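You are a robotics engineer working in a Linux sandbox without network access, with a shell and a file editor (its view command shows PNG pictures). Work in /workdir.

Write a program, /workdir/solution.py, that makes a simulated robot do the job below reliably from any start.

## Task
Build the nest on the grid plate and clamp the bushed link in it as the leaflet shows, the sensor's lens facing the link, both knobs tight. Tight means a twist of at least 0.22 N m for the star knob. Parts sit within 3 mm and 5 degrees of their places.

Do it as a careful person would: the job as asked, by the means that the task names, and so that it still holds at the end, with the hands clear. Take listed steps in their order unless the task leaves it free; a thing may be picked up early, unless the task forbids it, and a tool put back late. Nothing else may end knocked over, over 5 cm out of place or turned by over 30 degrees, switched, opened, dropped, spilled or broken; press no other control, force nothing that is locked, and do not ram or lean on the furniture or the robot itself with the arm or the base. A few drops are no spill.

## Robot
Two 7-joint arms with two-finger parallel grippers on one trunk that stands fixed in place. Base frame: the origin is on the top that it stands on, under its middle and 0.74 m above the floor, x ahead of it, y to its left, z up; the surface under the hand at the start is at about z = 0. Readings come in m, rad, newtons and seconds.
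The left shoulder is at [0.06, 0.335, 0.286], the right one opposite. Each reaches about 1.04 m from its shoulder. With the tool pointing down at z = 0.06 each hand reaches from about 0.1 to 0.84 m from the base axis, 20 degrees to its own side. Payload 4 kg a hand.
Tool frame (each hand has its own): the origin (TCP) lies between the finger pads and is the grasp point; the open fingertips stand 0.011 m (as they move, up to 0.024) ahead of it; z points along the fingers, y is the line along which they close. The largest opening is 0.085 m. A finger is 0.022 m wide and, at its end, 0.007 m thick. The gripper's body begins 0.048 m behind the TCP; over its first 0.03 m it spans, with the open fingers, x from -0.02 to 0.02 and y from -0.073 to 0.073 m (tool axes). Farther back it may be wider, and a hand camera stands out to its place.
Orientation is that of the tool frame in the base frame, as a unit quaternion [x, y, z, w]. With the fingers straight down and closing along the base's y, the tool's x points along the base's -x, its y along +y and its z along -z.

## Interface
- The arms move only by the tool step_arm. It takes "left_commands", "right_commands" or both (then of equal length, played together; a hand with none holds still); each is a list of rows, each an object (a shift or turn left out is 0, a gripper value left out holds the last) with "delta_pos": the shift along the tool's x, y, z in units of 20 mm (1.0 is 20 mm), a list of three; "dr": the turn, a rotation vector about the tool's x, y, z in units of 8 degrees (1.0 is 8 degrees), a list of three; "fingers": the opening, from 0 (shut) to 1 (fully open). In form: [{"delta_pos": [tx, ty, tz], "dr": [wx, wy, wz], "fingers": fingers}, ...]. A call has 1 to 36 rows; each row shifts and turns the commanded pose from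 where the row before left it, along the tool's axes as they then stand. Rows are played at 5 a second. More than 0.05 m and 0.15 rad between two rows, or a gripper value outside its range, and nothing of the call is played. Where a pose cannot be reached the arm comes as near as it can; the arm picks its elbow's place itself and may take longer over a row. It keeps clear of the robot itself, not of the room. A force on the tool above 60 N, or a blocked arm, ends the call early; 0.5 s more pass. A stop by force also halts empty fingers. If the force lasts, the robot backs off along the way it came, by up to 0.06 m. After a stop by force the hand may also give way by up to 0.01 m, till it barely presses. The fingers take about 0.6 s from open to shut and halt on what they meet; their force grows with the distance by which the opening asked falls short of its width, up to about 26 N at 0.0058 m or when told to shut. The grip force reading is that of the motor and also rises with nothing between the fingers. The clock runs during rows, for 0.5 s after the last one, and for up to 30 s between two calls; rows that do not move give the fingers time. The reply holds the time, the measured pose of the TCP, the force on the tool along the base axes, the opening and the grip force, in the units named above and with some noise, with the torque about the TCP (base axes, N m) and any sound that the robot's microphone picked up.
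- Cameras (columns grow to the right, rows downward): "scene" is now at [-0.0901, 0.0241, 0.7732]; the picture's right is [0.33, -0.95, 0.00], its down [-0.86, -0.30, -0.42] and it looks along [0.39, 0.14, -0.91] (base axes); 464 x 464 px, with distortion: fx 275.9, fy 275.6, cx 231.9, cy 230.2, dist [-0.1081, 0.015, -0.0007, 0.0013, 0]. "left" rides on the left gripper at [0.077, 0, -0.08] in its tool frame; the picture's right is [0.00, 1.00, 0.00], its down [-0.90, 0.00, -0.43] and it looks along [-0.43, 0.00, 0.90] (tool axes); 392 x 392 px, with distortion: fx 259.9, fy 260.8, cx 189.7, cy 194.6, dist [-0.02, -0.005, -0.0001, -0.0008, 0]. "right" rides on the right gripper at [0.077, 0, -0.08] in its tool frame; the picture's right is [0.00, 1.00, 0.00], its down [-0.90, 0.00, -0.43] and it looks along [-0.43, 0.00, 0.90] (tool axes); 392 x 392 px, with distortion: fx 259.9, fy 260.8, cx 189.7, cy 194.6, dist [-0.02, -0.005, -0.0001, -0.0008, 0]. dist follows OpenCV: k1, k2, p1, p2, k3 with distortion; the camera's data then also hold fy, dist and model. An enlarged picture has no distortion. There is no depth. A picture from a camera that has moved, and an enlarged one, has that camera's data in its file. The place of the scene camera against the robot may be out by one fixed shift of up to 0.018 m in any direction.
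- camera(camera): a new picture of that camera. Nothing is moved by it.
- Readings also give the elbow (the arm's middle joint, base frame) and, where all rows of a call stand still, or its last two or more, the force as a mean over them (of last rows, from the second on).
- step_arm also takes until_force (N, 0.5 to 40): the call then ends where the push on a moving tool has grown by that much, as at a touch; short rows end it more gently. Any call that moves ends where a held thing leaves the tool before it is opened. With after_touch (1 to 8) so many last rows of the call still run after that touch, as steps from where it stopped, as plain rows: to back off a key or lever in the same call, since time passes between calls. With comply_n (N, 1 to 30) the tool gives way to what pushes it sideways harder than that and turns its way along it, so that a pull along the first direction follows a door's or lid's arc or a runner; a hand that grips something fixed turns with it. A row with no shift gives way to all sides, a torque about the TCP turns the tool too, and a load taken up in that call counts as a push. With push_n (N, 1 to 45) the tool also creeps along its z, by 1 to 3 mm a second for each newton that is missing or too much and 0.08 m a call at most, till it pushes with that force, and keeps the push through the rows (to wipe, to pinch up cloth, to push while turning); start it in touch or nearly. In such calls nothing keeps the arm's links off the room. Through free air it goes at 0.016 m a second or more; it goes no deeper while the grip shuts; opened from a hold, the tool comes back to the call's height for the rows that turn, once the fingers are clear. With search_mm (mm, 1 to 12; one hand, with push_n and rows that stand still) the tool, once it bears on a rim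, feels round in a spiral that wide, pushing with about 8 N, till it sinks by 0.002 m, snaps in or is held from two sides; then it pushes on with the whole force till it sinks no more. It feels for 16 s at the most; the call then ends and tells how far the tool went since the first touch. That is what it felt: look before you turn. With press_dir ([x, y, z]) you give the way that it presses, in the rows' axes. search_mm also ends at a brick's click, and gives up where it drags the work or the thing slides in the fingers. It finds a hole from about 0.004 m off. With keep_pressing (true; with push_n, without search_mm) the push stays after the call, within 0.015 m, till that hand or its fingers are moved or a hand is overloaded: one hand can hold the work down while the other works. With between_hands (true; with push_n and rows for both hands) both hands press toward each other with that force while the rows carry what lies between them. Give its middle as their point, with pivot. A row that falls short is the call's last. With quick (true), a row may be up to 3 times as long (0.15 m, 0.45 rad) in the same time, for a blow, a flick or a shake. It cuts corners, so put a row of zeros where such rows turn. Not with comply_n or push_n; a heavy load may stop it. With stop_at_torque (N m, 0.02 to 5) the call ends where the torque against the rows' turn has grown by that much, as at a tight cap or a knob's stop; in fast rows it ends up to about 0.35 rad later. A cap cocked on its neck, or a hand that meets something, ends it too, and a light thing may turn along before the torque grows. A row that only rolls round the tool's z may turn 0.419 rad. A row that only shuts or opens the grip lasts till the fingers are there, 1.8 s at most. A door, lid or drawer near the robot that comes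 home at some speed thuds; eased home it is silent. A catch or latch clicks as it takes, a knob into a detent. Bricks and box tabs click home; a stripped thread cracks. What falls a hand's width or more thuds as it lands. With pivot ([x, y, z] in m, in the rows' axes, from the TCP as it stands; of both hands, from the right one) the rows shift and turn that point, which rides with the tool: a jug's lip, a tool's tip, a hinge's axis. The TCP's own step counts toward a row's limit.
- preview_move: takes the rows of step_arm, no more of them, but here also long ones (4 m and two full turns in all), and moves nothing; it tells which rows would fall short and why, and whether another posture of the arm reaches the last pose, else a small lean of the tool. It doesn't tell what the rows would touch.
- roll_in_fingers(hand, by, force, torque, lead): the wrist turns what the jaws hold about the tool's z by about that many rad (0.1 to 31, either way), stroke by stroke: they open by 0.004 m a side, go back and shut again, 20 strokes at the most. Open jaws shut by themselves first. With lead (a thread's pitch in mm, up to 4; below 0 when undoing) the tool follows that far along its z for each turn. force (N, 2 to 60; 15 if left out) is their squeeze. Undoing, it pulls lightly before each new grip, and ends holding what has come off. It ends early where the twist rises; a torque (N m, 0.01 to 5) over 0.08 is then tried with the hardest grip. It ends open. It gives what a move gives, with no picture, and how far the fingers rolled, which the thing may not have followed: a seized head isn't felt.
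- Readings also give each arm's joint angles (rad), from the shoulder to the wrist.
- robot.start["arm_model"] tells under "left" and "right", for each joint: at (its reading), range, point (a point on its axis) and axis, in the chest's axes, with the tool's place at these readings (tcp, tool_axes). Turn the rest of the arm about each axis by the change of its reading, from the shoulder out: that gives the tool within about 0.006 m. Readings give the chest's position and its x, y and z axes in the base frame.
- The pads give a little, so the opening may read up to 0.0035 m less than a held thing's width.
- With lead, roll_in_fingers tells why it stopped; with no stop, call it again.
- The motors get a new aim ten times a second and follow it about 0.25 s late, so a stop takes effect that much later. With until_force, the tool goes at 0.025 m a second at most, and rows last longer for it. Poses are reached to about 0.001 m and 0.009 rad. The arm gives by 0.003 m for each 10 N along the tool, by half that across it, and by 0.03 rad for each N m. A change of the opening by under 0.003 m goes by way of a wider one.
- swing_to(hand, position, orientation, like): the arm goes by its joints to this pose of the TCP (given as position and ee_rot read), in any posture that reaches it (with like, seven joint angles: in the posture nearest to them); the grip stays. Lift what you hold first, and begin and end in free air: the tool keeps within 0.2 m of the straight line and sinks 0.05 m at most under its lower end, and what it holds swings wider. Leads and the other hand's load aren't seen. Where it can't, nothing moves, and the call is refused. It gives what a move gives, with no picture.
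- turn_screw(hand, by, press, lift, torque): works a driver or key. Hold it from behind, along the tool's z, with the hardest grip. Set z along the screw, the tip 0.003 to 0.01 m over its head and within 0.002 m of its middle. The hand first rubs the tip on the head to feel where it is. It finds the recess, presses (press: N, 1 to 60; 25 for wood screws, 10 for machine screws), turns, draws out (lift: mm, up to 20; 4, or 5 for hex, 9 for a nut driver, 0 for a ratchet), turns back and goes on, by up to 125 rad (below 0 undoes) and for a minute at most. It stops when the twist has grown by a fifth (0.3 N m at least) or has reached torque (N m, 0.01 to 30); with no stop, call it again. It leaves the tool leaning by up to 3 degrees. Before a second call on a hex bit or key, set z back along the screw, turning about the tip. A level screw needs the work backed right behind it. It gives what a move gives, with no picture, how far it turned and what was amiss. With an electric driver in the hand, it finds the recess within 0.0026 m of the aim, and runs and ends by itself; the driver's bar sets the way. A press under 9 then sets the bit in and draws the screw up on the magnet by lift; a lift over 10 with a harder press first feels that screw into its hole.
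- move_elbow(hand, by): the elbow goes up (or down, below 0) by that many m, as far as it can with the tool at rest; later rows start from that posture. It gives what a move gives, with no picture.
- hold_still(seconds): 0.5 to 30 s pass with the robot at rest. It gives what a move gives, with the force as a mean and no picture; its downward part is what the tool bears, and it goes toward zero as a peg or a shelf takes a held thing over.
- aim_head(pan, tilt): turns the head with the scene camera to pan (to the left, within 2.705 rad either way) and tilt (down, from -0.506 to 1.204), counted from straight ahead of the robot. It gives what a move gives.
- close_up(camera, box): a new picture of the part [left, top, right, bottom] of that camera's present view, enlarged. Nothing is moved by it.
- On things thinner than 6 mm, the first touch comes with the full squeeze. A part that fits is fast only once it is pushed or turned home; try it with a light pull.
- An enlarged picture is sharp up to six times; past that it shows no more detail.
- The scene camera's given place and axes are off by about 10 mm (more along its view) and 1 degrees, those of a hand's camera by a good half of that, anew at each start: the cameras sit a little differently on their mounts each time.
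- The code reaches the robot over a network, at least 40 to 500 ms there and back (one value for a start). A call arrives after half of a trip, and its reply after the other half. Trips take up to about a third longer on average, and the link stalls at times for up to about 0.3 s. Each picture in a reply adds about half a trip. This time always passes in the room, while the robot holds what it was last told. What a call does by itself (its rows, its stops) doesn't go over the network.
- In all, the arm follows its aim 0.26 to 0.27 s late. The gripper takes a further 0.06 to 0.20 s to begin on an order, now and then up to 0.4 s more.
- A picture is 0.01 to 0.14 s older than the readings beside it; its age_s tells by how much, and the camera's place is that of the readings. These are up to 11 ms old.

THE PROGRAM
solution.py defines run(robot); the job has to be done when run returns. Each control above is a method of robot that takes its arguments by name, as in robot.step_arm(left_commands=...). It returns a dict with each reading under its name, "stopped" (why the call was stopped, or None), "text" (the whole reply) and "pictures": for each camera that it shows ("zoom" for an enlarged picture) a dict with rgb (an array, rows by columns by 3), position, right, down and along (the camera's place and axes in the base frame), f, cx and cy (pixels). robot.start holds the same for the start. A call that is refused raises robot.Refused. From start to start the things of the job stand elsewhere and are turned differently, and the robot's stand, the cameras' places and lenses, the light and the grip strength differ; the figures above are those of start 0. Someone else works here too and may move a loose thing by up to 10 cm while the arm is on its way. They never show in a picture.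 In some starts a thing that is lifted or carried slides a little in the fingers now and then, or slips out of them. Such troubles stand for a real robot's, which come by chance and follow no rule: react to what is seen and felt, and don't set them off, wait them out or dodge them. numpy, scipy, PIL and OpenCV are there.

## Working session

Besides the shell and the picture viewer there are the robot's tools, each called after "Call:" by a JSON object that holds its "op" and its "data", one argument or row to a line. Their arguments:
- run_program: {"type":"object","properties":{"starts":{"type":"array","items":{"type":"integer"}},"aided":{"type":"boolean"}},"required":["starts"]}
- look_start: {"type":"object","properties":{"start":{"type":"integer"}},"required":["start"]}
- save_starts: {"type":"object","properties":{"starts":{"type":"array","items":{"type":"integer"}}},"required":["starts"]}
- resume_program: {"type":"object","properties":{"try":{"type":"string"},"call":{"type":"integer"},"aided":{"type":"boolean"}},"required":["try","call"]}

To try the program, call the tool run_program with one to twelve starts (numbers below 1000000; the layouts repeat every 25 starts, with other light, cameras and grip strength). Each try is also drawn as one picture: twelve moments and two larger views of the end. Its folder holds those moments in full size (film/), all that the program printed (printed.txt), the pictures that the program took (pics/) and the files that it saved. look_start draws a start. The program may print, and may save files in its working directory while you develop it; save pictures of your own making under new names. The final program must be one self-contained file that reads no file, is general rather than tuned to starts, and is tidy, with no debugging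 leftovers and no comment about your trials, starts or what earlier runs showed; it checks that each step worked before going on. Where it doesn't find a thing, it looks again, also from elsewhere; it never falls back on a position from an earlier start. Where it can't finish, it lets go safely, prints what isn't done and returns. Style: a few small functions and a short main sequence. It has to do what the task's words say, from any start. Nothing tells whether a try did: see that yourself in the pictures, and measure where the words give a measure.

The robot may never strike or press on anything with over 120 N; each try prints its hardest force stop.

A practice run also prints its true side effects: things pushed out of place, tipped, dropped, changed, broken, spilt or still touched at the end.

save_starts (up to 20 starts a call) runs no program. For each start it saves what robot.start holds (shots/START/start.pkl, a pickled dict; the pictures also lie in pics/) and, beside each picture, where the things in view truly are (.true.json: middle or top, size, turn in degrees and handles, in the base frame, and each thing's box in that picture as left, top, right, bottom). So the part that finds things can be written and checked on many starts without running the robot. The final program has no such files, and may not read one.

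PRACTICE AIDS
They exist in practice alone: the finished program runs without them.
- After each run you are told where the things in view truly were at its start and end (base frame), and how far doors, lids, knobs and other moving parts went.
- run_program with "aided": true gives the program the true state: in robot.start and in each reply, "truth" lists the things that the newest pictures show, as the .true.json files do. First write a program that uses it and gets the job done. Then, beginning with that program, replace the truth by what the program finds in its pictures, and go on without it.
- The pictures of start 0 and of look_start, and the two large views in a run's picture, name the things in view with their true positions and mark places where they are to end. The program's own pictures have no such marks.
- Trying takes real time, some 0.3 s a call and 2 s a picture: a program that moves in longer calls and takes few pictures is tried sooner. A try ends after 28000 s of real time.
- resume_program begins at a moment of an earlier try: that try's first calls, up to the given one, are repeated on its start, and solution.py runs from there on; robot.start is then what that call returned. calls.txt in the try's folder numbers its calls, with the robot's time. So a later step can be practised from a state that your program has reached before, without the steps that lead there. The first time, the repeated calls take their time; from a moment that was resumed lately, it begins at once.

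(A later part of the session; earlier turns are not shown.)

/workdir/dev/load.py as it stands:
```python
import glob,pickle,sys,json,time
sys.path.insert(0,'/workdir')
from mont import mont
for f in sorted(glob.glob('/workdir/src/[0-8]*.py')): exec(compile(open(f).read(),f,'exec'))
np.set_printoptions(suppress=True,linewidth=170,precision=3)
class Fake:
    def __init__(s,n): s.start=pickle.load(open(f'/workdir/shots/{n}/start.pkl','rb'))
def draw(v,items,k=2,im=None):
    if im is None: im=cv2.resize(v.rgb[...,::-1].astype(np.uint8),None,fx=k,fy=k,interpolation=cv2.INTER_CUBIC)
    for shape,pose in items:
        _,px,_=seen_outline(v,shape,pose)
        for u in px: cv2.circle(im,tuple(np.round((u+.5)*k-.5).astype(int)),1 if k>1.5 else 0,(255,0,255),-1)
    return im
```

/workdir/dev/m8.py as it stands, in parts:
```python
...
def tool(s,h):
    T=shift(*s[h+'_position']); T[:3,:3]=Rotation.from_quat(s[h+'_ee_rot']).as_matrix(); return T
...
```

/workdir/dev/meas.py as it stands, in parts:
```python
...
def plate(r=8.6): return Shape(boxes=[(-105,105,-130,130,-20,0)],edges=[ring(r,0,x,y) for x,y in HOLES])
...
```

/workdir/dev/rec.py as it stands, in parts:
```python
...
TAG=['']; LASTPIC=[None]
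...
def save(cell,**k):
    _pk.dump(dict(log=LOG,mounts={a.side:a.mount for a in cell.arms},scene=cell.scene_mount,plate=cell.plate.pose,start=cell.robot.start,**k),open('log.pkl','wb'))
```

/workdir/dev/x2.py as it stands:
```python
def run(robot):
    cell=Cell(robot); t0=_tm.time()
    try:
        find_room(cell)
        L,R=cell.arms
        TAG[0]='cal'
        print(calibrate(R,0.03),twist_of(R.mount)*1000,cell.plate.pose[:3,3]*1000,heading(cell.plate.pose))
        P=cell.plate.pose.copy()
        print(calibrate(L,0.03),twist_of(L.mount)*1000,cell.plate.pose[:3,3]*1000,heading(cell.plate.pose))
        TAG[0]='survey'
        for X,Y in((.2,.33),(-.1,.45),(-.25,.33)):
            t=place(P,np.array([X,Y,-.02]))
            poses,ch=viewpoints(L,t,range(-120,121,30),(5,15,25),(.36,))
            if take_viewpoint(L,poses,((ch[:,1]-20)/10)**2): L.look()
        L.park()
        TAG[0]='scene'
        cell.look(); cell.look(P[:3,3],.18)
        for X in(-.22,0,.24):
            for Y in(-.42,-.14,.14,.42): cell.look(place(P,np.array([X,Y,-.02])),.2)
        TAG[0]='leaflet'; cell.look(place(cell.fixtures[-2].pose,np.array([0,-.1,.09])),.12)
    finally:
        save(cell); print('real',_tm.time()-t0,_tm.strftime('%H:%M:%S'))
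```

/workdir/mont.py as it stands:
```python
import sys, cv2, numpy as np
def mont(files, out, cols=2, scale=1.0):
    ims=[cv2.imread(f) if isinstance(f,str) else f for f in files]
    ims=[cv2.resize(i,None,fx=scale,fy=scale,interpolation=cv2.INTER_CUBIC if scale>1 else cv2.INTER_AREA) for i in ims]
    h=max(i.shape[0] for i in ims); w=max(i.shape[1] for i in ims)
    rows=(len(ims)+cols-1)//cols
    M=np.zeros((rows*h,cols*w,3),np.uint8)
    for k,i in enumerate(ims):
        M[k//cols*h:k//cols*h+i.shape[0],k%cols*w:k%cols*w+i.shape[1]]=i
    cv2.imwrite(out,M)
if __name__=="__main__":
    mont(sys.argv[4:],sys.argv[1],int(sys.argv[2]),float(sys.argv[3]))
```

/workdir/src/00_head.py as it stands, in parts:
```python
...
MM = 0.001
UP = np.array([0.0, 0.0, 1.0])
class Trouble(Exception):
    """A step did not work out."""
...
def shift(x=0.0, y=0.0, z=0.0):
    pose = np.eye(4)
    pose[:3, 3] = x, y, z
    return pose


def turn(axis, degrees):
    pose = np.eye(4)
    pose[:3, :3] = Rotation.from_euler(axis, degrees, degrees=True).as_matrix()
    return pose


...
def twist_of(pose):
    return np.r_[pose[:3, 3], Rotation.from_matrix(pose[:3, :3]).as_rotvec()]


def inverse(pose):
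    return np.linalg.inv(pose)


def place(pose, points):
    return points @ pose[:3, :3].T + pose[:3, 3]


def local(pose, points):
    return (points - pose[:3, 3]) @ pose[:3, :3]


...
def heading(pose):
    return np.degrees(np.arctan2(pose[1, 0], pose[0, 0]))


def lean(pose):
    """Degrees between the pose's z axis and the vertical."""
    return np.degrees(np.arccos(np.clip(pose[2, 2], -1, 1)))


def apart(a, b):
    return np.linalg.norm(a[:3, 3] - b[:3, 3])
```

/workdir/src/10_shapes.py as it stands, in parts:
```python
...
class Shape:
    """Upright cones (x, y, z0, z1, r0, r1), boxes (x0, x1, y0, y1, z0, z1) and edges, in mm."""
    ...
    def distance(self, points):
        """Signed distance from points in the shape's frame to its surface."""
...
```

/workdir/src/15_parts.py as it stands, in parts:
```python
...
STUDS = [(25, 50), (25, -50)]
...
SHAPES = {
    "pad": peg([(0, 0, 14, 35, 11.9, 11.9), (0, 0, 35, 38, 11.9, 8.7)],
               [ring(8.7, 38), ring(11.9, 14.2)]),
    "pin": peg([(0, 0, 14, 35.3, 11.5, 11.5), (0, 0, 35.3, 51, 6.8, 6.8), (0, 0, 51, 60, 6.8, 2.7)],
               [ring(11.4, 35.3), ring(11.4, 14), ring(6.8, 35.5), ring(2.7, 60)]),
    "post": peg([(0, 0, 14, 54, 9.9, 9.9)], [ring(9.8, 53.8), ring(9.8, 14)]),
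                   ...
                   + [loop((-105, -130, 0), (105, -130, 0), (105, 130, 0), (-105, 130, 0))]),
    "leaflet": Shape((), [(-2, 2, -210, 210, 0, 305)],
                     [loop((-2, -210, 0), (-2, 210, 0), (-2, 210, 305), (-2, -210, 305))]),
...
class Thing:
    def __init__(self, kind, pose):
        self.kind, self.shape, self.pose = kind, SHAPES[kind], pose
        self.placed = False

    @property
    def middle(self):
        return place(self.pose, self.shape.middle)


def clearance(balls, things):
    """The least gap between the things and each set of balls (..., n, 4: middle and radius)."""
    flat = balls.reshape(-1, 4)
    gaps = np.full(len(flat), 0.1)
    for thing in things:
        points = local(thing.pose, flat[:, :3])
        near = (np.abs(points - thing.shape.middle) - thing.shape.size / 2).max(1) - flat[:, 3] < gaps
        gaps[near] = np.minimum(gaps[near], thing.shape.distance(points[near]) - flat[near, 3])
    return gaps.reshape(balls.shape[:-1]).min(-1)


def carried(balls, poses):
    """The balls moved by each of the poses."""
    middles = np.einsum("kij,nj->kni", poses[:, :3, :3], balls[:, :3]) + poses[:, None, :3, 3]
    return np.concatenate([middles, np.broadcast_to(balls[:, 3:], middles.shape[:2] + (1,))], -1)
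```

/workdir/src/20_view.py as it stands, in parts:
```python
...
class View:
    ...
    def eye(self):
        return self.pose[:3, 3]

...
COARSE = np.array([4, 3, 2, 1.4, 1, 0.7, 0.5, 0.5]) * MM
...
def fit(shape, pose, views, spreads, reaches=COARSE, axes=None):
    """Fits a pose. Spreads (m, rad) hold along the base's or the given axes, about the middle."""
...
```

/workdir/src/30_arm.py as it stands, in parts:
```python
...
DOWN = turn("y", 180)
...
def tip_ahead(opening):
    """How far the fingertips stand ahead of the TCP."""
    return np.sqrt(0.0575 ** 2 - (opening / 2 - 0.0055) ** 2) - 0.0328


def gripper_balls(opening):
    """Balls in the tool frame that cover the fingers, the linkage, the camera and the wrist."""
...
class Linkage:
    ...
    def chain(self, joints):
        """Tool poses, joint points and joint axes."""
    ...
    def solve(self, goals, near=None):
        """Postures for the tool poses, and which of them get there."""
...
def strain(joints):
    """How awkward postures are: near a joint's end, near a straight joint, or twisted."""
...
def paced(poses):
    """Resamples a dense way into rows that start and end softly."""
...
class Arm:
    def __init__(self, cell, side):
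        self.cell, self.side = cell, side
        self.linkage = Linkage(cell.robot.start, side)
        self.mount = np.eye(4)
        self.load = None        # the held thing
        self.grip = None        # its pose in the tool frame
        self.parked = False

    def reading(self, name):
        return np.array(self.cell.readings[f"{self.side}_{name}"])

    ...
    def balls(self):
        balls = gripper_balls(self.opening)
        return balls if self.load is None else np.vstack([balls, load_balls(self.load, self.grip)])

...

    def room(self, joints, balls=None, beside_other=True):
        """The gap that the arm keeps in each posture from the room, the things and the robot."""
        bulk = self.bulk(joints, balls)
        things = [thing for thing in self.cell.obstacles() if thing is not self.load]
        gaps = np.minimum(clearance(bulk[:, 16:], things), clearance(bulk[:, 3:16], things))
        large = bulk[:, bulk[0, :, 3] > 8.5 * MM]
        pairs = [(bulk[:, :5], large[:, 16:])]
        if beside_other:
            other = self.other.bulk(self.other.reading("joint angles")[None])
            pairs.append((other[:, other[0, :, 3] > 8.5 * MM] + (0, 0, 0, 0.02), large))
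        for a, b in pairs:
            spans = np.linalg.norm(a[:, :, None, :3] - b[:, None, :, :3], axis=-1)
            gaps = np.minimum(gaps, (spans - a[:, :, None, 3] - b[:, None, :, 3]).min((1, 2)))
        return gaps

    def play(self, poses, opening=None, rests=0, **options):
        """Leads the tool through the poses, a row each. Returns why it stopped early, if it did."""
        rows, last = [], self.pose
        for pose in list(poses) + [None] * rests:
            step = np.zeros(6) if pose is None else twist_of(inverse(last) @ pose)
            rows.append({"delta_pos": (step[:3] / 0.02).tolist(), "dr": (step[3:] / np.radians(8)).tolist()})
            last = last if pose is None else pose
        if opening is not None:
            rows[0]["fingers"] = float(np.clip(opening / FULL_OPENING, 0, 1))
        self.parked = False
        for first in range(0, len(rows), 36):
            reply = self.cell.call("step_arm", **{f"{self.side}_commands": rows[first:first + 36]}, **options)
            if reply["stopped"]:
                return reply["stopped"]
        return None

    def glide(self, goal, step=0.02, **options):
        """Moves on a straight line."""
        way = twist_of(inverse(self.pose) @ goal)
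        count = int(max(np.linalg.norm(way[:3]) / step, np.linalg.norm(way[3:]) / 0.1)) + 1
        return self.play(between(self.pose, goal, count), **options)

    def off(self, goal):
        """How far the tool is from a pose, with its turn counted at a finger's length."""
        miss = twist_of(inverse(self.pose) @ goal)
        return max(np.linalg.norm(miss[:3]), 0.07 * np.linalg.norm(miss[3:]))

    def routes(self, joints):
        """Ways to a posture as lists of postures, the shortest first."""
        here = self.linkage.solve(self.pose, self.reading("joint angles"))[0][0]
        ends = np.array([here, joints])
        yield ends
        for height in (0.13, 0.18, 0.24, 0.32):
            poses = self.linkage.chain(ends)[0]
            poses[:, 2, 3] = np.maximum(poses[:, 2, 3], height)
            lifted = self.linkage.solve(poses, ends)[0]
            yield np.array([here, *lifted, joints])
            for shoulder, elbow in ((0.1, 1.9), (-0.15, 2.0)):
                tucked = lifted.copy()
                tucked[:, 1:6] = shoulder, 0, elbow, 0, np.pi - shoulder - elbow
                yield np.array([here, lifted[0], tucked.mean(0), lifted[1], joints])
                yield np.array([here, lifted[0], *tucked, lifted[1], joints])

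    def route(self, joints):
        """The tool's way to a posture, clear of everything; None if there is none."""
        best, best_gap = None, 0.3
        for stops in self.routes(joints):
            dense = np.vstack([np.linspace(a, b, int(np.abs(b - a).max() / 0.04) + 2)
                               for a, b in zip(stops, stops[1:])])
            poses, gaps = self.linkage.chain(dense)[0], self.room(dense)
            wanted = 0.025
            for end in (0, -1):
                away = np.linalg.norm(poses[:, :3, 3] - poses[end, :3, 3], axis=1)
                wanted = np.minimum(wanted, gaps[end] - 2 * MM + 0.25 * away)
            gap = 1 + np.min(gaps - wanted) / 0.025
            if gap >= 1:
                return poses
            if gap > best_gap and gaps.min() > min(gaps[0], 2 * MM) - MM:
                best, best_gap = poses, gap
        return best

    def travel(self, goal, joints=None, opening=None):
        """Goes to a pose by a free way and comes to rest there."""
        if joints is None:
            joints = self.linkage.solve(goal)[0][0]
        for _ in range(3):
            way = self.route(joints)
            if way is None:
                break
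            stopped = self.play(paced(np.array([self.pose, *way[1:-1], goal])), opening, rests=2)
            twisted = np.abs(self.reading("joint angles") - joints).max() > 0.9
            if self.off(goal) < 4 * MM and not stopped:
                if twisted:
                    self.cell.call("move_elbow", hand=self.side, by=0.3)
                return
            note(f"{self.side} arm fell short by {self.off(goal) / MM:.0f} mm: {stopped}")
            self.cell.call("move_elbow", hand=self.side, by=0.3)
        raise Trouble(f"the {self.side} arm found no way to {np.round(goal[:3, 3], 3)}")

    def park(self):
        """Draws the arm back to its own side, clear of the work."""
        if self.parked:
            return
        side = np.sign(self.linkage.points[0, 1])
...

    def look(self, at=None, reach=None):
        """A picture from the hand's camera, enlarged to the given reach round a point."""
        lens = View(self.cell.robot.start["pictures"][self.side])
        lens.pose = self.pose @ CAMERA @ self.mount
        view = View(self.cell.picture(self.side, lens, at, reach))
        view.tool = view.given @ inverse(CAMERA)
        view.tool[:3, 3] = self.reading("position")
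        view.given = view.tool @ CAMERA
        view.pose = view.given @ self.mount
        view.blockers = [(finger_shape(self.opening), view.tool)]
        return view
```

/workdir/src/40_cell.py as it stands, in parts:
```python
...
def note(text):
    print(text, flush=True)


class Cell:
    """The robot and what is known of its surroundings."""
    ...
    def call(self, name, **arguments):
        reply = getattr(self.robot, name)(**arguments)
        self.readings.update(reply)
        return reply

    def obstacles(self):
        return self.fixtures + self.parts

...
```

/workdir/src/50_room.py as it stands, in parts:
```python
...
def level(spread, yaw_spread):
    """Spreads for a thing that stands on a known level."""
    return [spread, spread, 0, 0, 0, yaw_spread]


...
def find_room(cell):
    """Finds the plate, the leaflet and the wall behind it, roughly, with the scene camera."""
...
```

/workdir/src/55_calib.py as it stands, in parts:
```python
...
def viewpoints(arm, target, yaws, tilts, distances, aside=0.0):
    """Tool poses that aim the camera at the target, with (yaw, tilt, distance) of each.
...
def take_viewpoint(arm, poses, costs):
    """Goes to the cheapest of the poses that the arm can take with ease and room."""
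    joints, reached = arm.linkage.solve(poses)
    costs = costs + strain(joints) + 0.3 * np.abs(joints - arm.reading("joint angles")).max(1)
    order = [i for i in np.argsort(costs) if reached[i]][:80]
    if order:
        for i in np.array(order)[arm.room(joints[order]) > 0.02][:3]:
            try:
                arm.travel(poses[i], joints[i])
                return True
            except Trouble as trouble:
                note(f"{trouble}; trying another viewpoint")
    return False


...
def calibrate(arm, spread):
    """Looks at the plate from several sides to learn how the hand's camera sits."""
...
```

View /workdir/v/sc7.png

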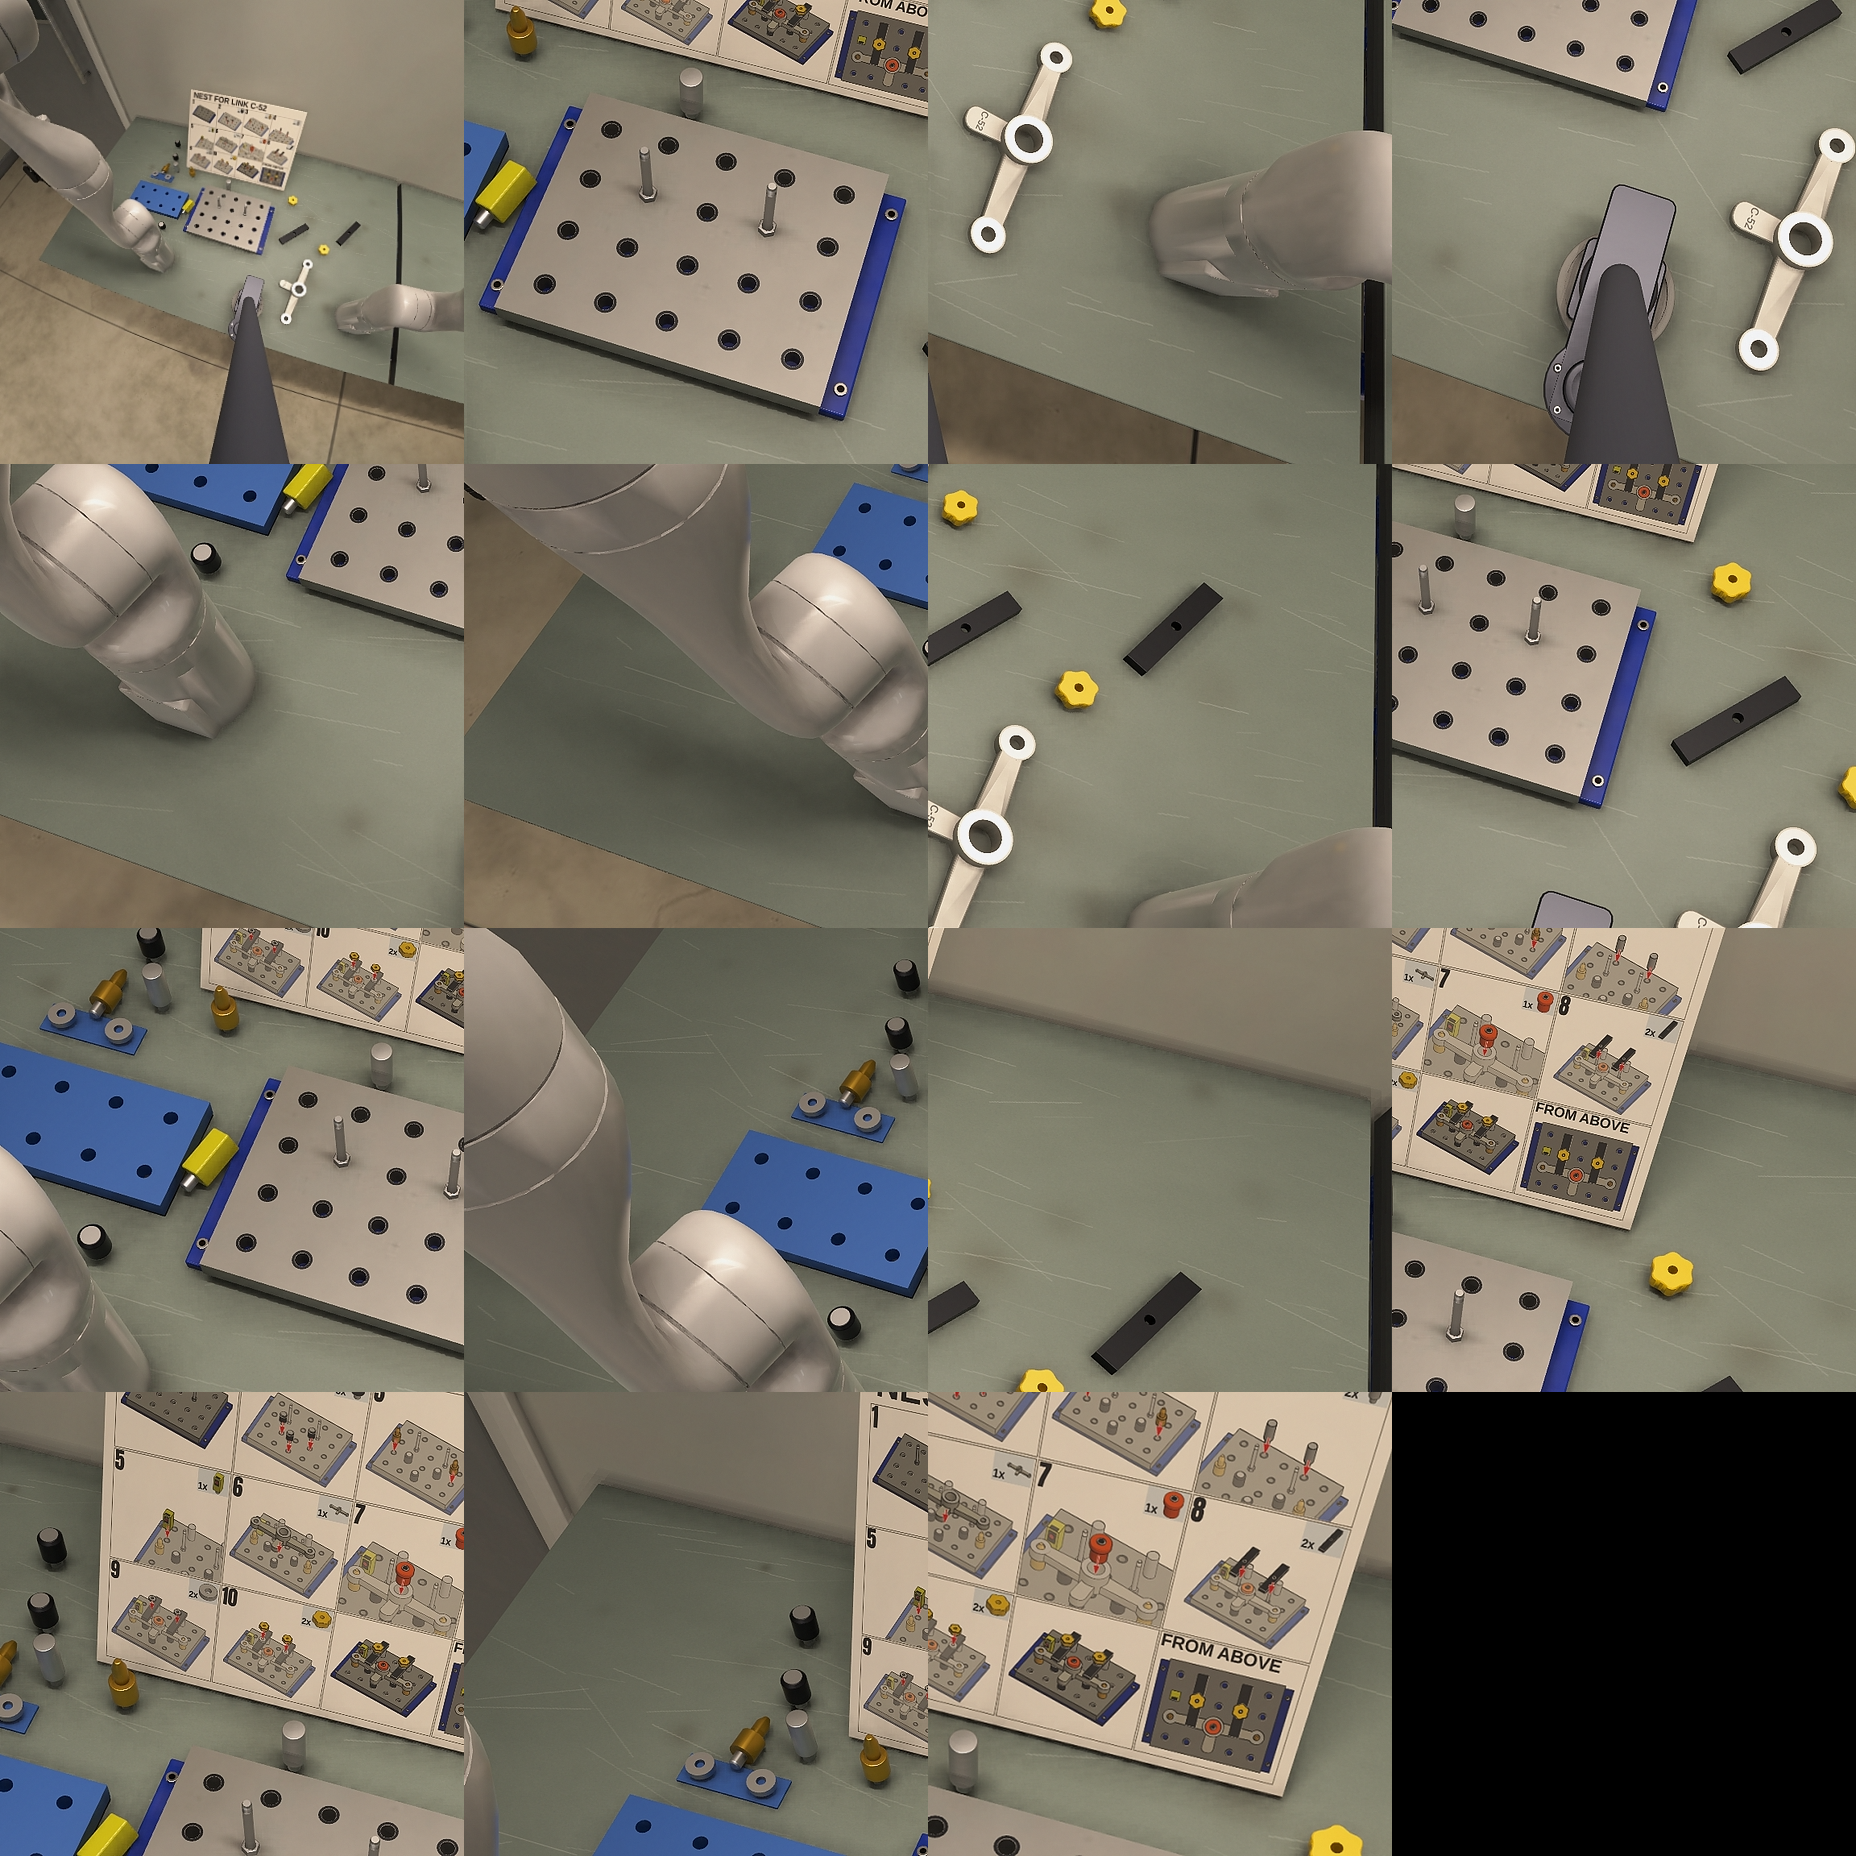

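View /workdir/v/su7.png

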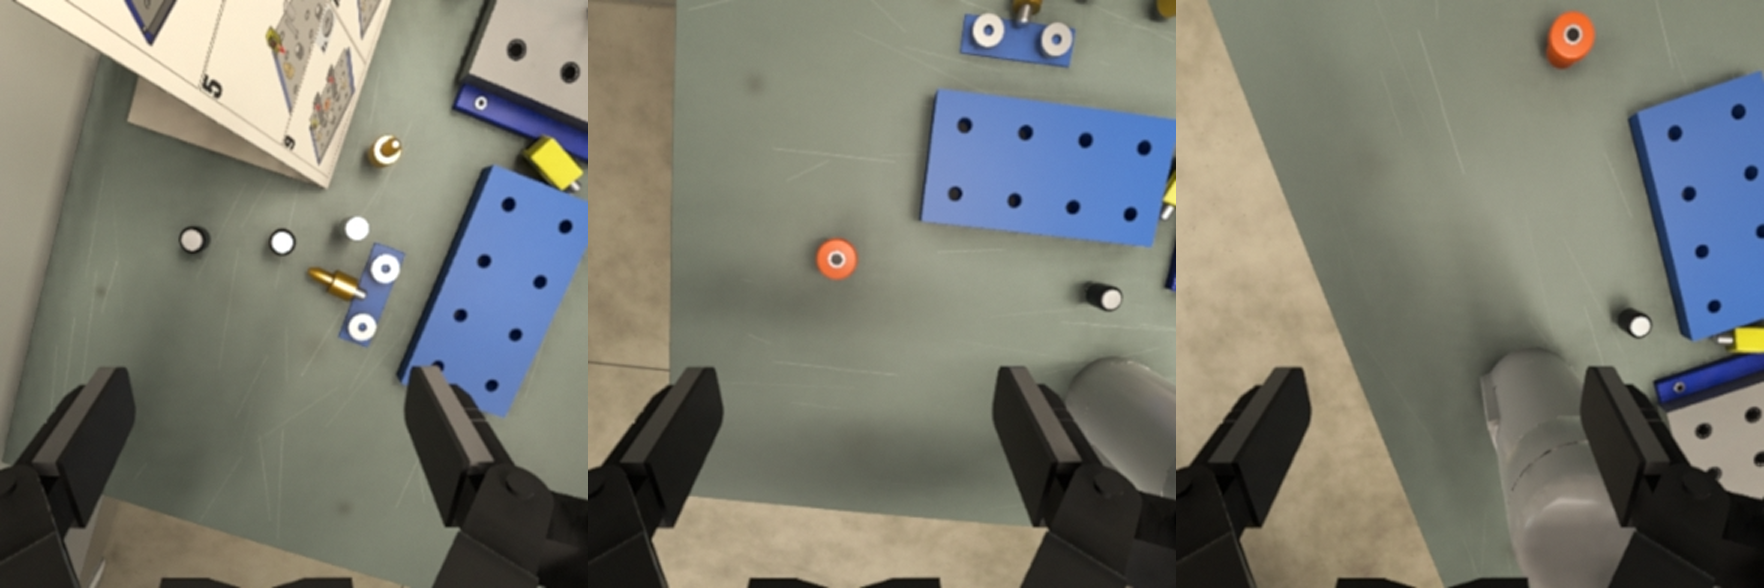

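```bash
cd /workdir && python3 - <<'E'
import re
p='src/15_parts.py'; s=open(p).read()
old=s[s.index("def clearance(balls, things):"):s.index("def carried(")]
new='''def clearance(balls, things):
    """The gaps (sets, things) between each set of balls (sets, n, 4: middle, radius) and each thing."""
    gaps = np.full((len(things),) + balls.shape[:2], 0.06)
    for gap, thing in zip(gaps, things):
        points = local(thing.pose, balls[..., :3])
        near = (np.abs(points - thing.shape.middle) - thing.shape.size / 2).max(-1) - balls[..., 3] < gap
        gap[near] = np.minimum(gap[near], thing.shape.distance(points[near]) - balls[near, 3])
    return gaps.min(-1).T


'''
s=s.replace(old,new)
s=s.replace('''    "leaflet": Shape(''','''    "stud": Shape([(0, 0, 0, 68, 4, 4)]),
    "leaflet": Shape(''')
open(p,'w').write(s)

p='src/30_arm.py'; s=open(p).read()
old=s[s.index("    def room(self"):s.index("    def play(self")]
new='''    def gaps(self, joints, balls=None, but=None):
        """The gaps (postures, things) that the arm keeps from the things, itself and the other arm."""
        bulk = self.bulk(joints, balls)
        gaps = [clearance(bulk[:, 3:], [thing for thing in self.cell.obstacles() if thing not in (self.load, but)])]
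        other = self.other.bulk(self.other.rest[None])
        large = bulk[:, bulk[0, :, 3] > 8.5 * MM]
        for a, b in ((bulk[:, :5], large[:, 16:]), (other[:, other[0, :, 3] > 8.5 * MM] + (0, 0, 0, 0.01), large)):
            spans = np.linalg.norm(a[:, :, None, :3] - b[:, None, :, :3], axis=-1)
            gaps.append((spans - a[:, :, None, 3] - b[:, None, :, 3]).min((1, 2))[:, None])
        return np.hstack(gaps)

'''
s=s.replace(old,new)
s=s.replace("        self.parked = False\n\n    def reading","        self.rest = self.joints    # its posture while the other arm works\n        self.parked = False\n\n    def reading")
s=s.replace('''    @property
    def opening(self):''','''    @property
    def joints(self):
        return self.reading("joint angles")

    @property
    def opening(self):''')
s=s.replace('self.linkage.solve(self.pose, self.reading("joint angles"))','self.linkage.solve(self.pose, self.joints)')
old=s[s.index("    def route(self"):s.index("    def look(self")]
new='''    def route(self, joints):
        """The tool's way to a posture, clear of everything; None if there is none."""
        best, best_gap = None, 0.3
        for stops in self.routes(joints):
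            dense = np.vstack([np.linspace(a, b, int(np.abs(b - a).max() / 0.03) + 2)
                               for a, b in zip(stops, stops[1:])])
            poses, gaps = self.linkage.chain(dense)[0], self.gaps(dense)
            wanted = 0.025
            for end in (0, -1):
                away = np.linalg.norm(poses[:, :3, 3] - poses[end, :3, 3], axis=1)
                wanted = np.minimum(wanted, gaps[end] - 2 * MM + 0.25 * away[:, None])
            gap = 1 + np.min(gaps - wanted) / 0.025
            if gap >= 1:
                return poses
            if gap > best_gap and (gaps > np.minimum(gaps[0], 3 * MM) - MM).all():
                best, best_gap = poses, gap
        return best

    def travel(self, goal, joints=None, opening=None):
        """Goes to a pose by a free way and comes to rest there."""
        if joints is None:
            joints = self.linkage.solve(goal)[0][0]
        for _ in range(3):
            way = self.route(joints)
            if way is None:
                break
            stopped = self.play(paced(np.array([self.pose, *way[1:-1], goal])), opening, rests=2)
            elbows = self.linkage.chain(np.array([joints, self.joints]))[1][:, 3]
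            if elbows[0, 2] - elbows[1, 2] > 0.03:
                self.cell.call("move_elbow", hand=self.side, by=float(elbows[0, 2] - elbows[1, 2]))
            if self.off(goal) < 12 * MM and not stopped:
                return
            note(f"{self.side} arm fell short by {self.off(goal) / MM:.0f} mm: {stopped}")
        raise Trouble(f"the {self.side} arm found no way to {np.round(goal[:3, 3], 3)}")

    def settle(self, goal, within=0.2 * MM):
        """Moves straight to a pose close by, and corrects what is left."""
        for _ in range(4):
            if self.off(goal) > within:
                self.glide(goal, rests=2)
        if self.off(goal) > 2 * MM:
            raise Trouble(f"the {self.side} hand stays {self.off(goal) / MM:.0f} mm off its aim")

    def set_fingers(self, opening):
        self.play([], opening, rests=1)

    def park(self):
        """Draws the arm back to its own side, clear of the work."""
        if self.parked:
            return
        side = np.sign(self.linkage.points[0, 1])
        postures = np.array([[self.linkage.axes[0, 2] * side * np.radians(azimuth), 0, 0, 2.0, 0, 1.14, 0]
                             for azimuth in (80, 100, 60, 120, 40, 20, 0, -20, -40)])
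        for joints in postures[self.gaps(postures).min(1) > 0.04]:
            if self.route(joints) is not None:
                self.travel(self.linkage.chain(joints[None])[0][0], joints)
                self.rest, self.parked = self.joints, True
                return
        raise Trouble(f"the {self.side} arm has no place to wait")

'''
s=s.replace(old,new)
open(p,'w').write(s)

p='src/55_calib.py'; s=open(p).read()
s=s.replace('arm.reading("joint angles")','arm.joints').replace("arm.room(joints[order]) > 0.02","arm.gaps(joints[order]).min(1) > 0.02")
open(p,'w').write(s)
E
cat > src/70_plan.py <<'E'


# ---------------------------------------------------------------- planning grips

# How a kind may be gripped (mm, degrees): the turn of the closing line from the part's y axis,
# the width there, the height of the grip's middle, how far the tips reach past it, and a cost.
ROUND = range(0, 360, 15)
GRIPS = {
    "pad": [(0, 23.8, 27, 9, 0), (0, 23.8, 28, 6, 1), (0, 23.8, 28, 3, 3)],
    "pin": [(0, 23, 27, 9, 0), (0, 23, 28, 6, 1), (0, 23, 28, 3, 3)],
    "post": [(0, 19.8, 42, 11, 0), (0, 19.8, 46, 6, 1), (0, 19.8, 34, 6, 1), (0, 19.8, 40, 3, 3)],
    "sensor": [(yaw, 21.6, height, bite, cost) for yaw in (90, 270)
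               for height, bite, cost in ((46, 10, 0), (52, 7, 0.5), (40, 4, 2), (28, 5, 2))]
              + [(yaw, 19.8, 28, bite, cost) for yaw in (0, 180) for bite, cost in ((8, 5), (4, 6))],
    "link": [(yaw, 48, 27, bite, cost) for yaw in (90, 270) for bite, cost in ((8, 0), (5, 2))]
            + [(yaw, 48, 27, 8, 1) for yaw in (45, 135, 225, 315)],
    "bush": [(0, 35.8, 31, 4, 0), (0, 35.8, 31, 2, 3)],
    "strap": [(90, 24, 7, 4.5, 0), (90, 24, 8, 3, 3)],
    "washer": [(0, 26, 4, 2.8, 0)],
    "knob": [(0, 32, 15, 6, 0)],
}
# The turns about its own axis that leave a part as it is.
SPINS = {"pad": ROUND, "pin": ROUND, "post": ROUND, "bush": ROUND, "washer": ROUND,
         "sensor": [0], "link": [0], "strap": [0, 180], "knob": range(0, 360, 60)}
HOVER = 0.05


class Hold:
    """A grip: the tool's pose in the part's frame, the part's width and the opening to come with."""

    def __init__(self, grip, tilt, play):
        yaw, width, height, bite, cost = grip
        self.width, self.opening, self.tilt = width * MM, (width + play) * MM, tilt
        self.pose = (turn("z", yaw) @ shift(z=height * MM) @ DOWN @ turn("y", tilt)
                     @ shift(z=bite * MM - tip_ahead(self.width)))
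        self.cost = cost + (tilt / 25) ** 2 + 0.1 * abs(tilt) / 10 + (play < 8)
        self.balls = gripper_balls(self.opening)
        self.balls[:, 2] += tip_ahead(self.width) - tip_ahead(self.opening)


def holds(part, tilts):
    """The ways to hold a part that keep the open fingers off the part itself, best first."""
    options = [Hold(grip, tilt, play) for grip in GRIPS[part.kind] for tilt in tilts for play in (10, 5)]
    itself = [Thing(part.kind, np.eye(4))]
    return sorted((hold for hold in options if clearance(carried(hold.balls, hold.pose[None]), itself) > 1.5 * MM),
                  key=lambda hold: hold.cost)


def crowding(gaps):
    """The cost of passing close to things; without end where a gap is too small."""
    return np.sum(np.where(gaps > 0.7 * MM, (3 * MM / np.maximum(gaps, 1e-4)) ** 1.5, np.inf), -1)


def rate_poses(arm, part, hold, poses):
    """The postures for holding the part in these poses, coming from above, and their costs."""
    tools = poses @ hold.pose
    joints, reached = arm.linkage.solve(tools)
    costs = np.full(len(tools), np.inf)
    if reached.any():
        above, also = arm.linkage.solve(shift(z=HOVER) @ tools[reached], joints[reached])
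        gaps = np.min([arm.gaps(joints[reached] * (1 - t) + above * t, hold.balls, part)
                       for t in (0, 0.2, 0.5, 1)], 0)
        costs[reached] = np.where(also, crowding(gaps[:, :-2]) + crowding(gaps[:, -2:] / 5)
                                  + np.maximum(strain(joints[reached]), strain(above)), np.inf)
    return joints, costs


class Plan:
    """How an arm takes a part (spun about its own axis) and brings it to a target pose."""

    def __init__(self, cost, arm, hold, spin, target):
        self.cost, self.arm, self.hold, self.spin, self.target = cost, arm, hold, spin, target


def plan_transfer(cell, part, targets, tilts, extras=0.0):
    """The best plan to bring the part to one of the target poses, which may cost extra; or None."""
    spins = np.array([turn("z", spin) for spin in SPINS[part.kind]])
    best = None
    for hold in holds(part, tilts):
        for arm in cell.arms:
            base = hold.cost + 0.3 * arm.parked
            if best is not None and base > best.cost:
                continue
            starts, start_costs = rate_poses(arm, part, hold, part.pose @ spins)
            if base + start_costs.min() >= (np.inf if best is None else best.cost):
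                continue
            ends, end_costs = rate_poses(arm, part, hold, targets)
            costs = (base + start_costs[:, None] + end_costs + extras
                     + 0.1 * np.abs(starts[:, None] - ends).max(-1) + 0.05 * np.abs(starts - arm.joints).max(1)[:, None])
            i, j = np.unravel_index(costs.argmin(), costs.shape)
            if costs[i, j] < (np.inf if best is None else best.cost):
                best = Plan(costs[i, j], arm, hold, spins[i], targets[j])
    return best
E
cat > dev/t2.py <<'E'
exec(open('/workdir/dev/load.py').read())
exec(open('/workdir/dev/truth.py').read())
for s in map(int,sys.argv[1:]):
    cell=truth_cell(s)
    print('start',s)
    for kind,seat in SEATS:
        c=[p for p in cell.parts if p.kind==kind and not p.placed]
        target=cell.plate.pose@seat
        if not c:
            p=Thing(kind,target); p.placed=True; cell.parts.append(p); continue
        p=c[0]; t=time.time()
        pl=plan_transfer(cell,p,np.array([target@turn('z',a) for a in SPINS[kind]]),[0] if kind=='knob' else range(-70,71,10))
        if pl is None or pl.cost>5 or len(sys.argv)<3: print('  ',kind,p.pose[:3,3],'lean %.0f'%lean(p.pose),None if pl is None else f'{pl.arm.side} cost {pl.cost:.1f} tilt {pl.hold.tilt} hc {pl.hold.cost:.1f} open {pl.hold.opening*1000:.0f}','%.1fs'%(time.time()-t))
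        p.pose=target; p.placed=True
E
cat > dev/truth.py <<'E'
NAMES={'pad':'pad','pin':'pin','post':'post','sensor':'sensor','link':'link','bush':'bush','strap':'strap','knob':'knob','washer':'washer','stand':'stand','board':'board'}
def truth_thing(t):
    k=t['name'].split()[-1]
    if k not in NAMES: return None
    c=np.array(t['centre']); yaw=t['yaw']; tilt=t.get('tilt',0)
    R=turn('z',yaw)
    if tilt>20: R=R@turn('y',tilt)
    pose=shift(*c)@R@shift(*-SHAPES[k].middle)
    if tilt<=20: pose[2,3]=t['foot_top_z'][0] if 'foot_top_z' in t else 0
    return Thing(k,pose)
def truth_cell(s):
    cell=Cell(Fake(s)); find_room(cell)
    p=cell.plate.pose
    cell.plate.pose=shift(.2337,.191,.032)@turn('z',-45) if s==13 else shift(round((p[0,3]-.03)/.05)*.05+.03,round(p[1,3]/.05)*.05,.032)
    for f in cell.fixtures[-2:]: f.pose=shift(*(cell.plate.pose[:3,3]-p[:3,3]))@f.pose
    cell.fixtures+=[Thing('stud',cell.plate.pose@shift(x*MM,y*MM)) for x,y in STUDS]
    th={}
    for c in ('scene','left','right'):
        for t in json.load(open(f'/workdir/shots/{s}/pics/000_{c}.true.json'))['things']: th[(t['name'],tuple(t['centre']))]=t
    cell.parts=[x for x in map(truth_thing,th.values()) if x]
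    if not any(x.kind=='board' for x in cell.parts): cell.parts.append(Thing('board',cell.plate.pose@shift(-.005,.295,-.032)@turn('z',90)))
    for a,sg in zip(cell.arms,(1,-1)): a.rest=np.array([a.linkage.axes[0,2]*sg*np.radians(80),0,0,2,0,1.14,0])
    return cell
E
cat > src/16_seats.py <<'E'


def seat(x, y, z, yaw=0):
    return shift(x * MM, y * MM, z * MM) @ turn("z", yaw)


# The leaflet's steps in their order: each part's pose on the plate, whose x points to the leaflet.
SEATS = ([("pad", seat(x, y, -14)) for x, y in ((-25, -50), (-25, 50), (-75, 0))]
         + [("pin", seat(-25, y, -14)) for y in (-100, 100)]
         + [("post", seat(75, y, -14)) for y in (-50, 50)]
         + [("sensor", seat(25, 100, -14, -90)), ("link", seat(-25, 0, 24, -90)), ("bush", seat(-25, 0, 32.5))]
         + [("strap", seat(x, y, 40, 90)) for x, y in STUDS]
         + [("washer", seat(x, y, 52)) for x, y in STUDS]
         + [("knob", seat(x, y, 58)) for x, y in STUDS])
E
python3 dev/t2.py 0
```

```text
start 0
   pad [0.247 0.39  0.   ] lean 0 left cost 3.5 tilt -20 hc 1.8 open 34 10.6s
   pin [0.561 0.433 0.   ] lean 0 left cost 1.8 tilt 0 hc 0.0 open 33 6.3s
   post [0.355 0.356 0.   ] lean 0 left cost 1.5 tilt -10 hc 0.3 open 30 6.3s
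   post [0.482 0.148 0.   ] lean 0 right cost 1.0 tilt 0 hc 0.0 open 30 4.9s
   sensor [0.612 0.585 0.   ] lean 0 left cost 2.3 tilt 0 hc 0.5 open 32 6.0s
   link [ 0.204 -0.19   0.   ] lean 0 left cost 1.3 tilt 0 hc 0.0 open 58 3.9s
   bush [0.325 0.672 0.   ] lean 0 left cost 3.8 tilt 0 hc 0.0 open 46 9.5s
   strap [ 0.541 -0.169  0.   ] lean 0 right cost 2.7 tilt 0 hc 0.0 open 34 2.5s
   strap [ 0.315 -0.244  0.   ] lean 0 left cost 2.6 tilt 0 hc 0.0 open 34 2.9s
   washer [0.484 0.515 0.008] lean 0 left cost 2.0 tilt 0 hc 0.0 open 36 4.5s
   washer [0.467 0.457 0.008] lean 0 left cost 2.0 tilt 0 hc 0.0 open 36 4.7s
   knob [0.183 0.156 0.   ] lean 0 right cost 1.8 tilt 0 hc 0.0 open 42 0.6s
   knob [ 0.416 -0.264  0.   ] lean 0 right cost 1.6 tilt 0 hc 0.0 open 42 0.7s
```

```bash
cd /workdir && sed -i 's/if best is not None and base > best.cost:/if best is not None and base + 1.5 > best.cost:/' src/70_plan.py && python3 dev/t2.py 1 2 3 4 5 6 7 8 9 10 11 12 13 14 15 16 17 18 19 2>&1 | tail -80
```

```text
Still running in the background as job /tmp/bash_jobs.1000/e7ca510d1654 (pid 1810).
```

```bash
cd /workdir && cat > dev/x3.py <<'E'
exec(open('/workdir/dev/truth.py').read())
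ENTRY={'pad':14,'pin':14,'post':14,'sensor':14,'link':22,'bush':25.5,'strap':28,'washer':16,'knob':10}
def gather(cell):
    for t in cell.readings.get('truth',[]):
        x=truth_thing(t)
        if x and not any(p.kind==x.kind and apart(p.pose,x.pose)<.015 for p in cell.parts): cell.parts.append(x)
def st(arm,name,goal=None):
    r=arm.cell.readings
    e='' if goal is None else 'err %s %s'%(np.round((arm.pose[:3,3]-goal[:3,3])*1000,2),np.round(np.degrees(twist_of(arm.pose@inverse(goal))[3:]),2))
    print('    ',name,'t',r['t'],e,'F',r[arm.side+'_force'],'T',r[arm.side+'_torque'],'open',r[arm.side+'_opening'],r[arm.side+'_finger_force'],r['stopped'],flush=True)
def pick(cell,part,plan):
    arm=plan.arm; arm.other.park()
    goal=part.pose@plan.spin@plan.hold.pose
    arm.travel(shift(z=HOVER)@goal,opening=plan.hold.opening)
    TAG[0]='hover '+part.kind
    arm.look()
    v=arm.look(part.middle,part.shape.radius+.015)
    new,share=fit(part.shape,part.pose,[v],level(.003,0 if len(SPINS[part.kind])>6 else .1))
    print('    refit',(new[:3,3]-part.pose[:3,3])*1000,round(heading(new)-heading(part.pose),1),round(share,2)); part.pose=new
    goal=part.pose@plan.spin@plan.hold.pose
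    arm.settle(shift(z=HOVER)@goal); st(arm,'hover',shift(z=HOVER)@goal)
    arm.glide(goal,step=.005,until_force=5,rests=2); st(arm,'down',goal)
    arm.settle(goal); st(arm,'settled',goal)
    arm.set_fingers(0); st(arm,'shut',goal)
    arm.load=part; arm.grip=inverse(arm.pose)@part.pose@plan.spin
    arm.glide(shift(z=HOVER)@goal,step=.01,rests=2); st(arm,'up')
    inhand(arm)
def inhand(arm):
    part=arm.load; pose=arm.pose@arm.grip
    TAG[0]='hand '+part.kind
    v=arm.look(place(pose,part.shape.middle),min(part.shape.radius+.012,.09))
    pose=v.tool@arm.grip
    new,share=fit(part.shape,pose,[v],[.003,.0005,.003,.01,.08,.08 if part.kind=='link' else 0],COARSE[1:],axes=v.tool)
    d=place(inverse(v.tool)@new,part.shape.middle)-place(arm.grip,part.shape.middle)
    print('    inhand',d*1000,np.degrees(twist_of(inverse(v.tool)@new@inverse(arm.grip))[3:]),round(share,2))
def put(cell,plan):
    arm=plan.arm; part=arm.load; e=ENTRY[part.kind]*MM
    goal=plan.target@inverse(arm.grip)
    arm.travel(shift(z=e+.025)@goal)
    arm.settle(shift(z=e+.004)@goal); st(arm,'over',shift(z=e+.004)@goal)
    inhand(arm)
    arm.glide(shift(z=-.001)@goal,step=.002,until_force=6,rests=2); st(arm,'in',goal)
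    print('      ',cell.readings['text'][:0])
    if part.kind=='knob':
        for k in range(4):
            r=cell.call('roll_in_fingers',hand=arm.side,by=20,force=20,torque=.35,lead=1.25); st(arm,'roll',goal); print(r['text'][:900])
            if r['stopped']: break
    elif arm.pose[2,3]-goal[2,3]>.0015:
        down=(arm.pose[:3,:3].T@-UP).tolist()
        arm.play([],rests=3,push_n=20,search_mm=3,press_dir=down); st(arm,'search',goal); print(cell.readings['text'][:700])
    arm.set_fingers(plan.hold.opening); st(arm,'open',goal)
    part.pose=plan.target; part.placed=True; arm.load=None
    arm.glide(shift(z=HOVER)@goal,step=.01,rests=2)
    TAG[0]='placed '+part.kind
    v=arm.look(part.middle,part.shape.radius+.015)
    new,share=fit(part.shape,part.pose,[v],[.001,.001,.003,.02,.02,0 if len(SPINS[part.kind])>6 else .1])
    print('    placed',(new[:3,3]-part.pose[:3,3])*1000,round(lean(new),1),round(heading(new)-heading(part.pose),1),round(share,2))
def run(robot):
    cell=Cell(robot); t0=_tm.time()
    try:
        find_room(cell); gather(cell)
        L,R=cell.arms
        TAG[0]='cal'
        old=cell.plate.pose.copy()
        calibrate(R,0.03); calibrate(L,0.001)
        P=cell.plate.pose.copy()
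        for f in cell.fixtures[-2:]: f.pose=shift(*(P[:3,3]-old[:3,3]))@f.pose
        cell.fixtures+=[Thing('stud',P@shift(x*MM,y*MM)) for x,y in STUDS]
        TAG[0]='survey'
        for X,Y in((.2,.33),(-.05,.42),(-.25,.3)):
            t=place(P,np.array([X,Y,-.02]))
            poses,ch=viewpoints(L,t,range(-120,121,30),(5,15,25),(.36,))
            if take_viewpoint(L,poses,((ch[:,1]-20)/10)**2): L.look(); gather(cell)
        L.park()
        TAG[0]='scene'
        cell.look(P[:3,3],.18)
        for X in(-.12,.18):
            for Y in(-.4,-.1,.2,.45): cell.look(place(P,np.array([X,Y,-.02])),.22); gather(cell)
        print([p.kind for p in cell.parts])
        for kind,s in SEATS:
            part=[p for p in cell.parts if p.kind==kind and not p.placed][0]
            plan=plan_transfer(cell,part,np.array([P@s@turn('z',a) for a in SPINS[kind]]),[0] if kind=='knob' else range(-70,71,10))
            print(kind,part.pose[:3,3],plan.arm.side,'cost %.1f tilt %d'%(plan.cost,plan.hold.tilt),_tm.strftime('%H:%M:%S'))
            pick(cell,part,plan); put(cell,plan)
        plan.arm.park()
    finally:
        save(cell); print('real',_tm.time()-t0,_tm.strftime('%H:%M:%S'),'\n'*60)
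E
cat /tmp/bash_jobs.1000/e7ca510d1654/stdout
```

```text
(no output)
```

```bash
cd /workdir; ps aux | grep t2.py | head; cat /tmp/bash_jobs.1000/e7ca510d1654/stdout; top -bn1 | head -12
```

```text
agent     1976  0.0  0.0   4320  2644 ?        S    18:36   0:00 grep t2.py
top - 18:36:59 up  1:01,  0 users,  load average: 1.08, 1.03, 0.76
Tasks: 76 total, 2 running, 74 sleep, 0 d-sleep, 0 stopped, 0 zombie
%Cpu(s): 51.2 us,  2.3 sy,  0.0 ni, 46.5 id,  0.0 wa,  0.0 hi,  0.0 si,  0.0 st 
MiB Mem :   3987.3 total,   3724.8 free,    334.4 used,    102.6 buff/cache     
MiB Swap:      0.0 total,      0.0 free,      0.0 used.   3652.8 avail Mem 

  PID USER      PR  NI    VIRT    RES    SHR S  %CPU  %MEM     TIME+ COMMAND
 1813 agent     20   0  598872 129788  54328 R 103.0   3.2  16:50.99 python3.13
  439 root      20   0   25420  19640   5504 S   4.9   0.5   0:26.64 python3.13
    1 root      10 -10   67640  13232  10048 S   0.0   0.3   0:14.07 process_a+
    2 root      20   0       0      0      0 S   0.0   0.0   0:00.00 kthreadd
    3 root      20   0       0      0      0 S   0.0   0.0   0:00.00 pool_work+
```

```bash
cd /workdir && python3 -m cProfile -s tottime dev/t2.py 0 2>&1 | sed -n 15,40p; cat /tmp/bash_jobs.1000/e7ca510d1654/stdout
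```

```text
         3777254 function calls (3759504 primitive calls) in 30.899 seconds

   Ordered by: internal time

   ncalls  tottime  percall  cumtime  percall filename:lineno(function)
     9999    5.384    0.001    6.589    0.001 30_arm.py:60(chain)
    91453    4.150    0.000    4.150    0.000 {method 'reduce' of 'numpy.ufunc' objects}
     1756    2.462    0.001   10.276    0.006 15_parts.py:76(clearance)
      302    2.382    0.008   12.782    0.042 30_arm.py:82(solve)
    14157    2.053    0.000    3.718    0.000 10_shapes.py:43(distance)
    14349    1.319    0.000    1.319    0.000 00_head.py:55(local)
    10100    0.863    0.000    0.863    0.000 {built-in method numpy._core._multiarray_umath.c_einsum}
      492    0.624    0.001   13.574    0.028 30_arm.py:180(gaps)
     7855    0.574    0.000    1.091    0.000 numeric.py:2373(isclose)
    69993    0.534    0.000    0.676    0.000 numeric.py:910(outer)
     8031    0.521    0.000    1.374    0.000 numeric.py:1556(cross)
   104378    0.457    0.000    0.457    0.000 10_shapes.py:55(<genexpr>)
    47897    0.422    0.000    0.422    0.000 {built-in method numpy.array}
     7932    0.400    0.000    0.694    0.000 _linalg.py:382(solve)
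    32493    0.393    0.000    0.881    0.000 {built-in method builtins.sum}
    33853    0.356    0.000    0.356    0.000 _methods.py:98(_clip)
     8101    0.320    0.000    0.416    0.000 _index_tricks_impl.py:344(__getitem__)
    48494    0.301    0.000    0.437    0.000 numeric.py:1420(normalize_axis_tuple)
    31709    0.275    0.000    0.369    0.000 _twodim_base_impl.py:176(eye)
    91/88    0.264    0.003    0.293    0.003 {built-in method _imp.create_dynamic}
     1756    0.240    0.000    0.706    0.000 30_arm.py:14(gripper_balls)
```

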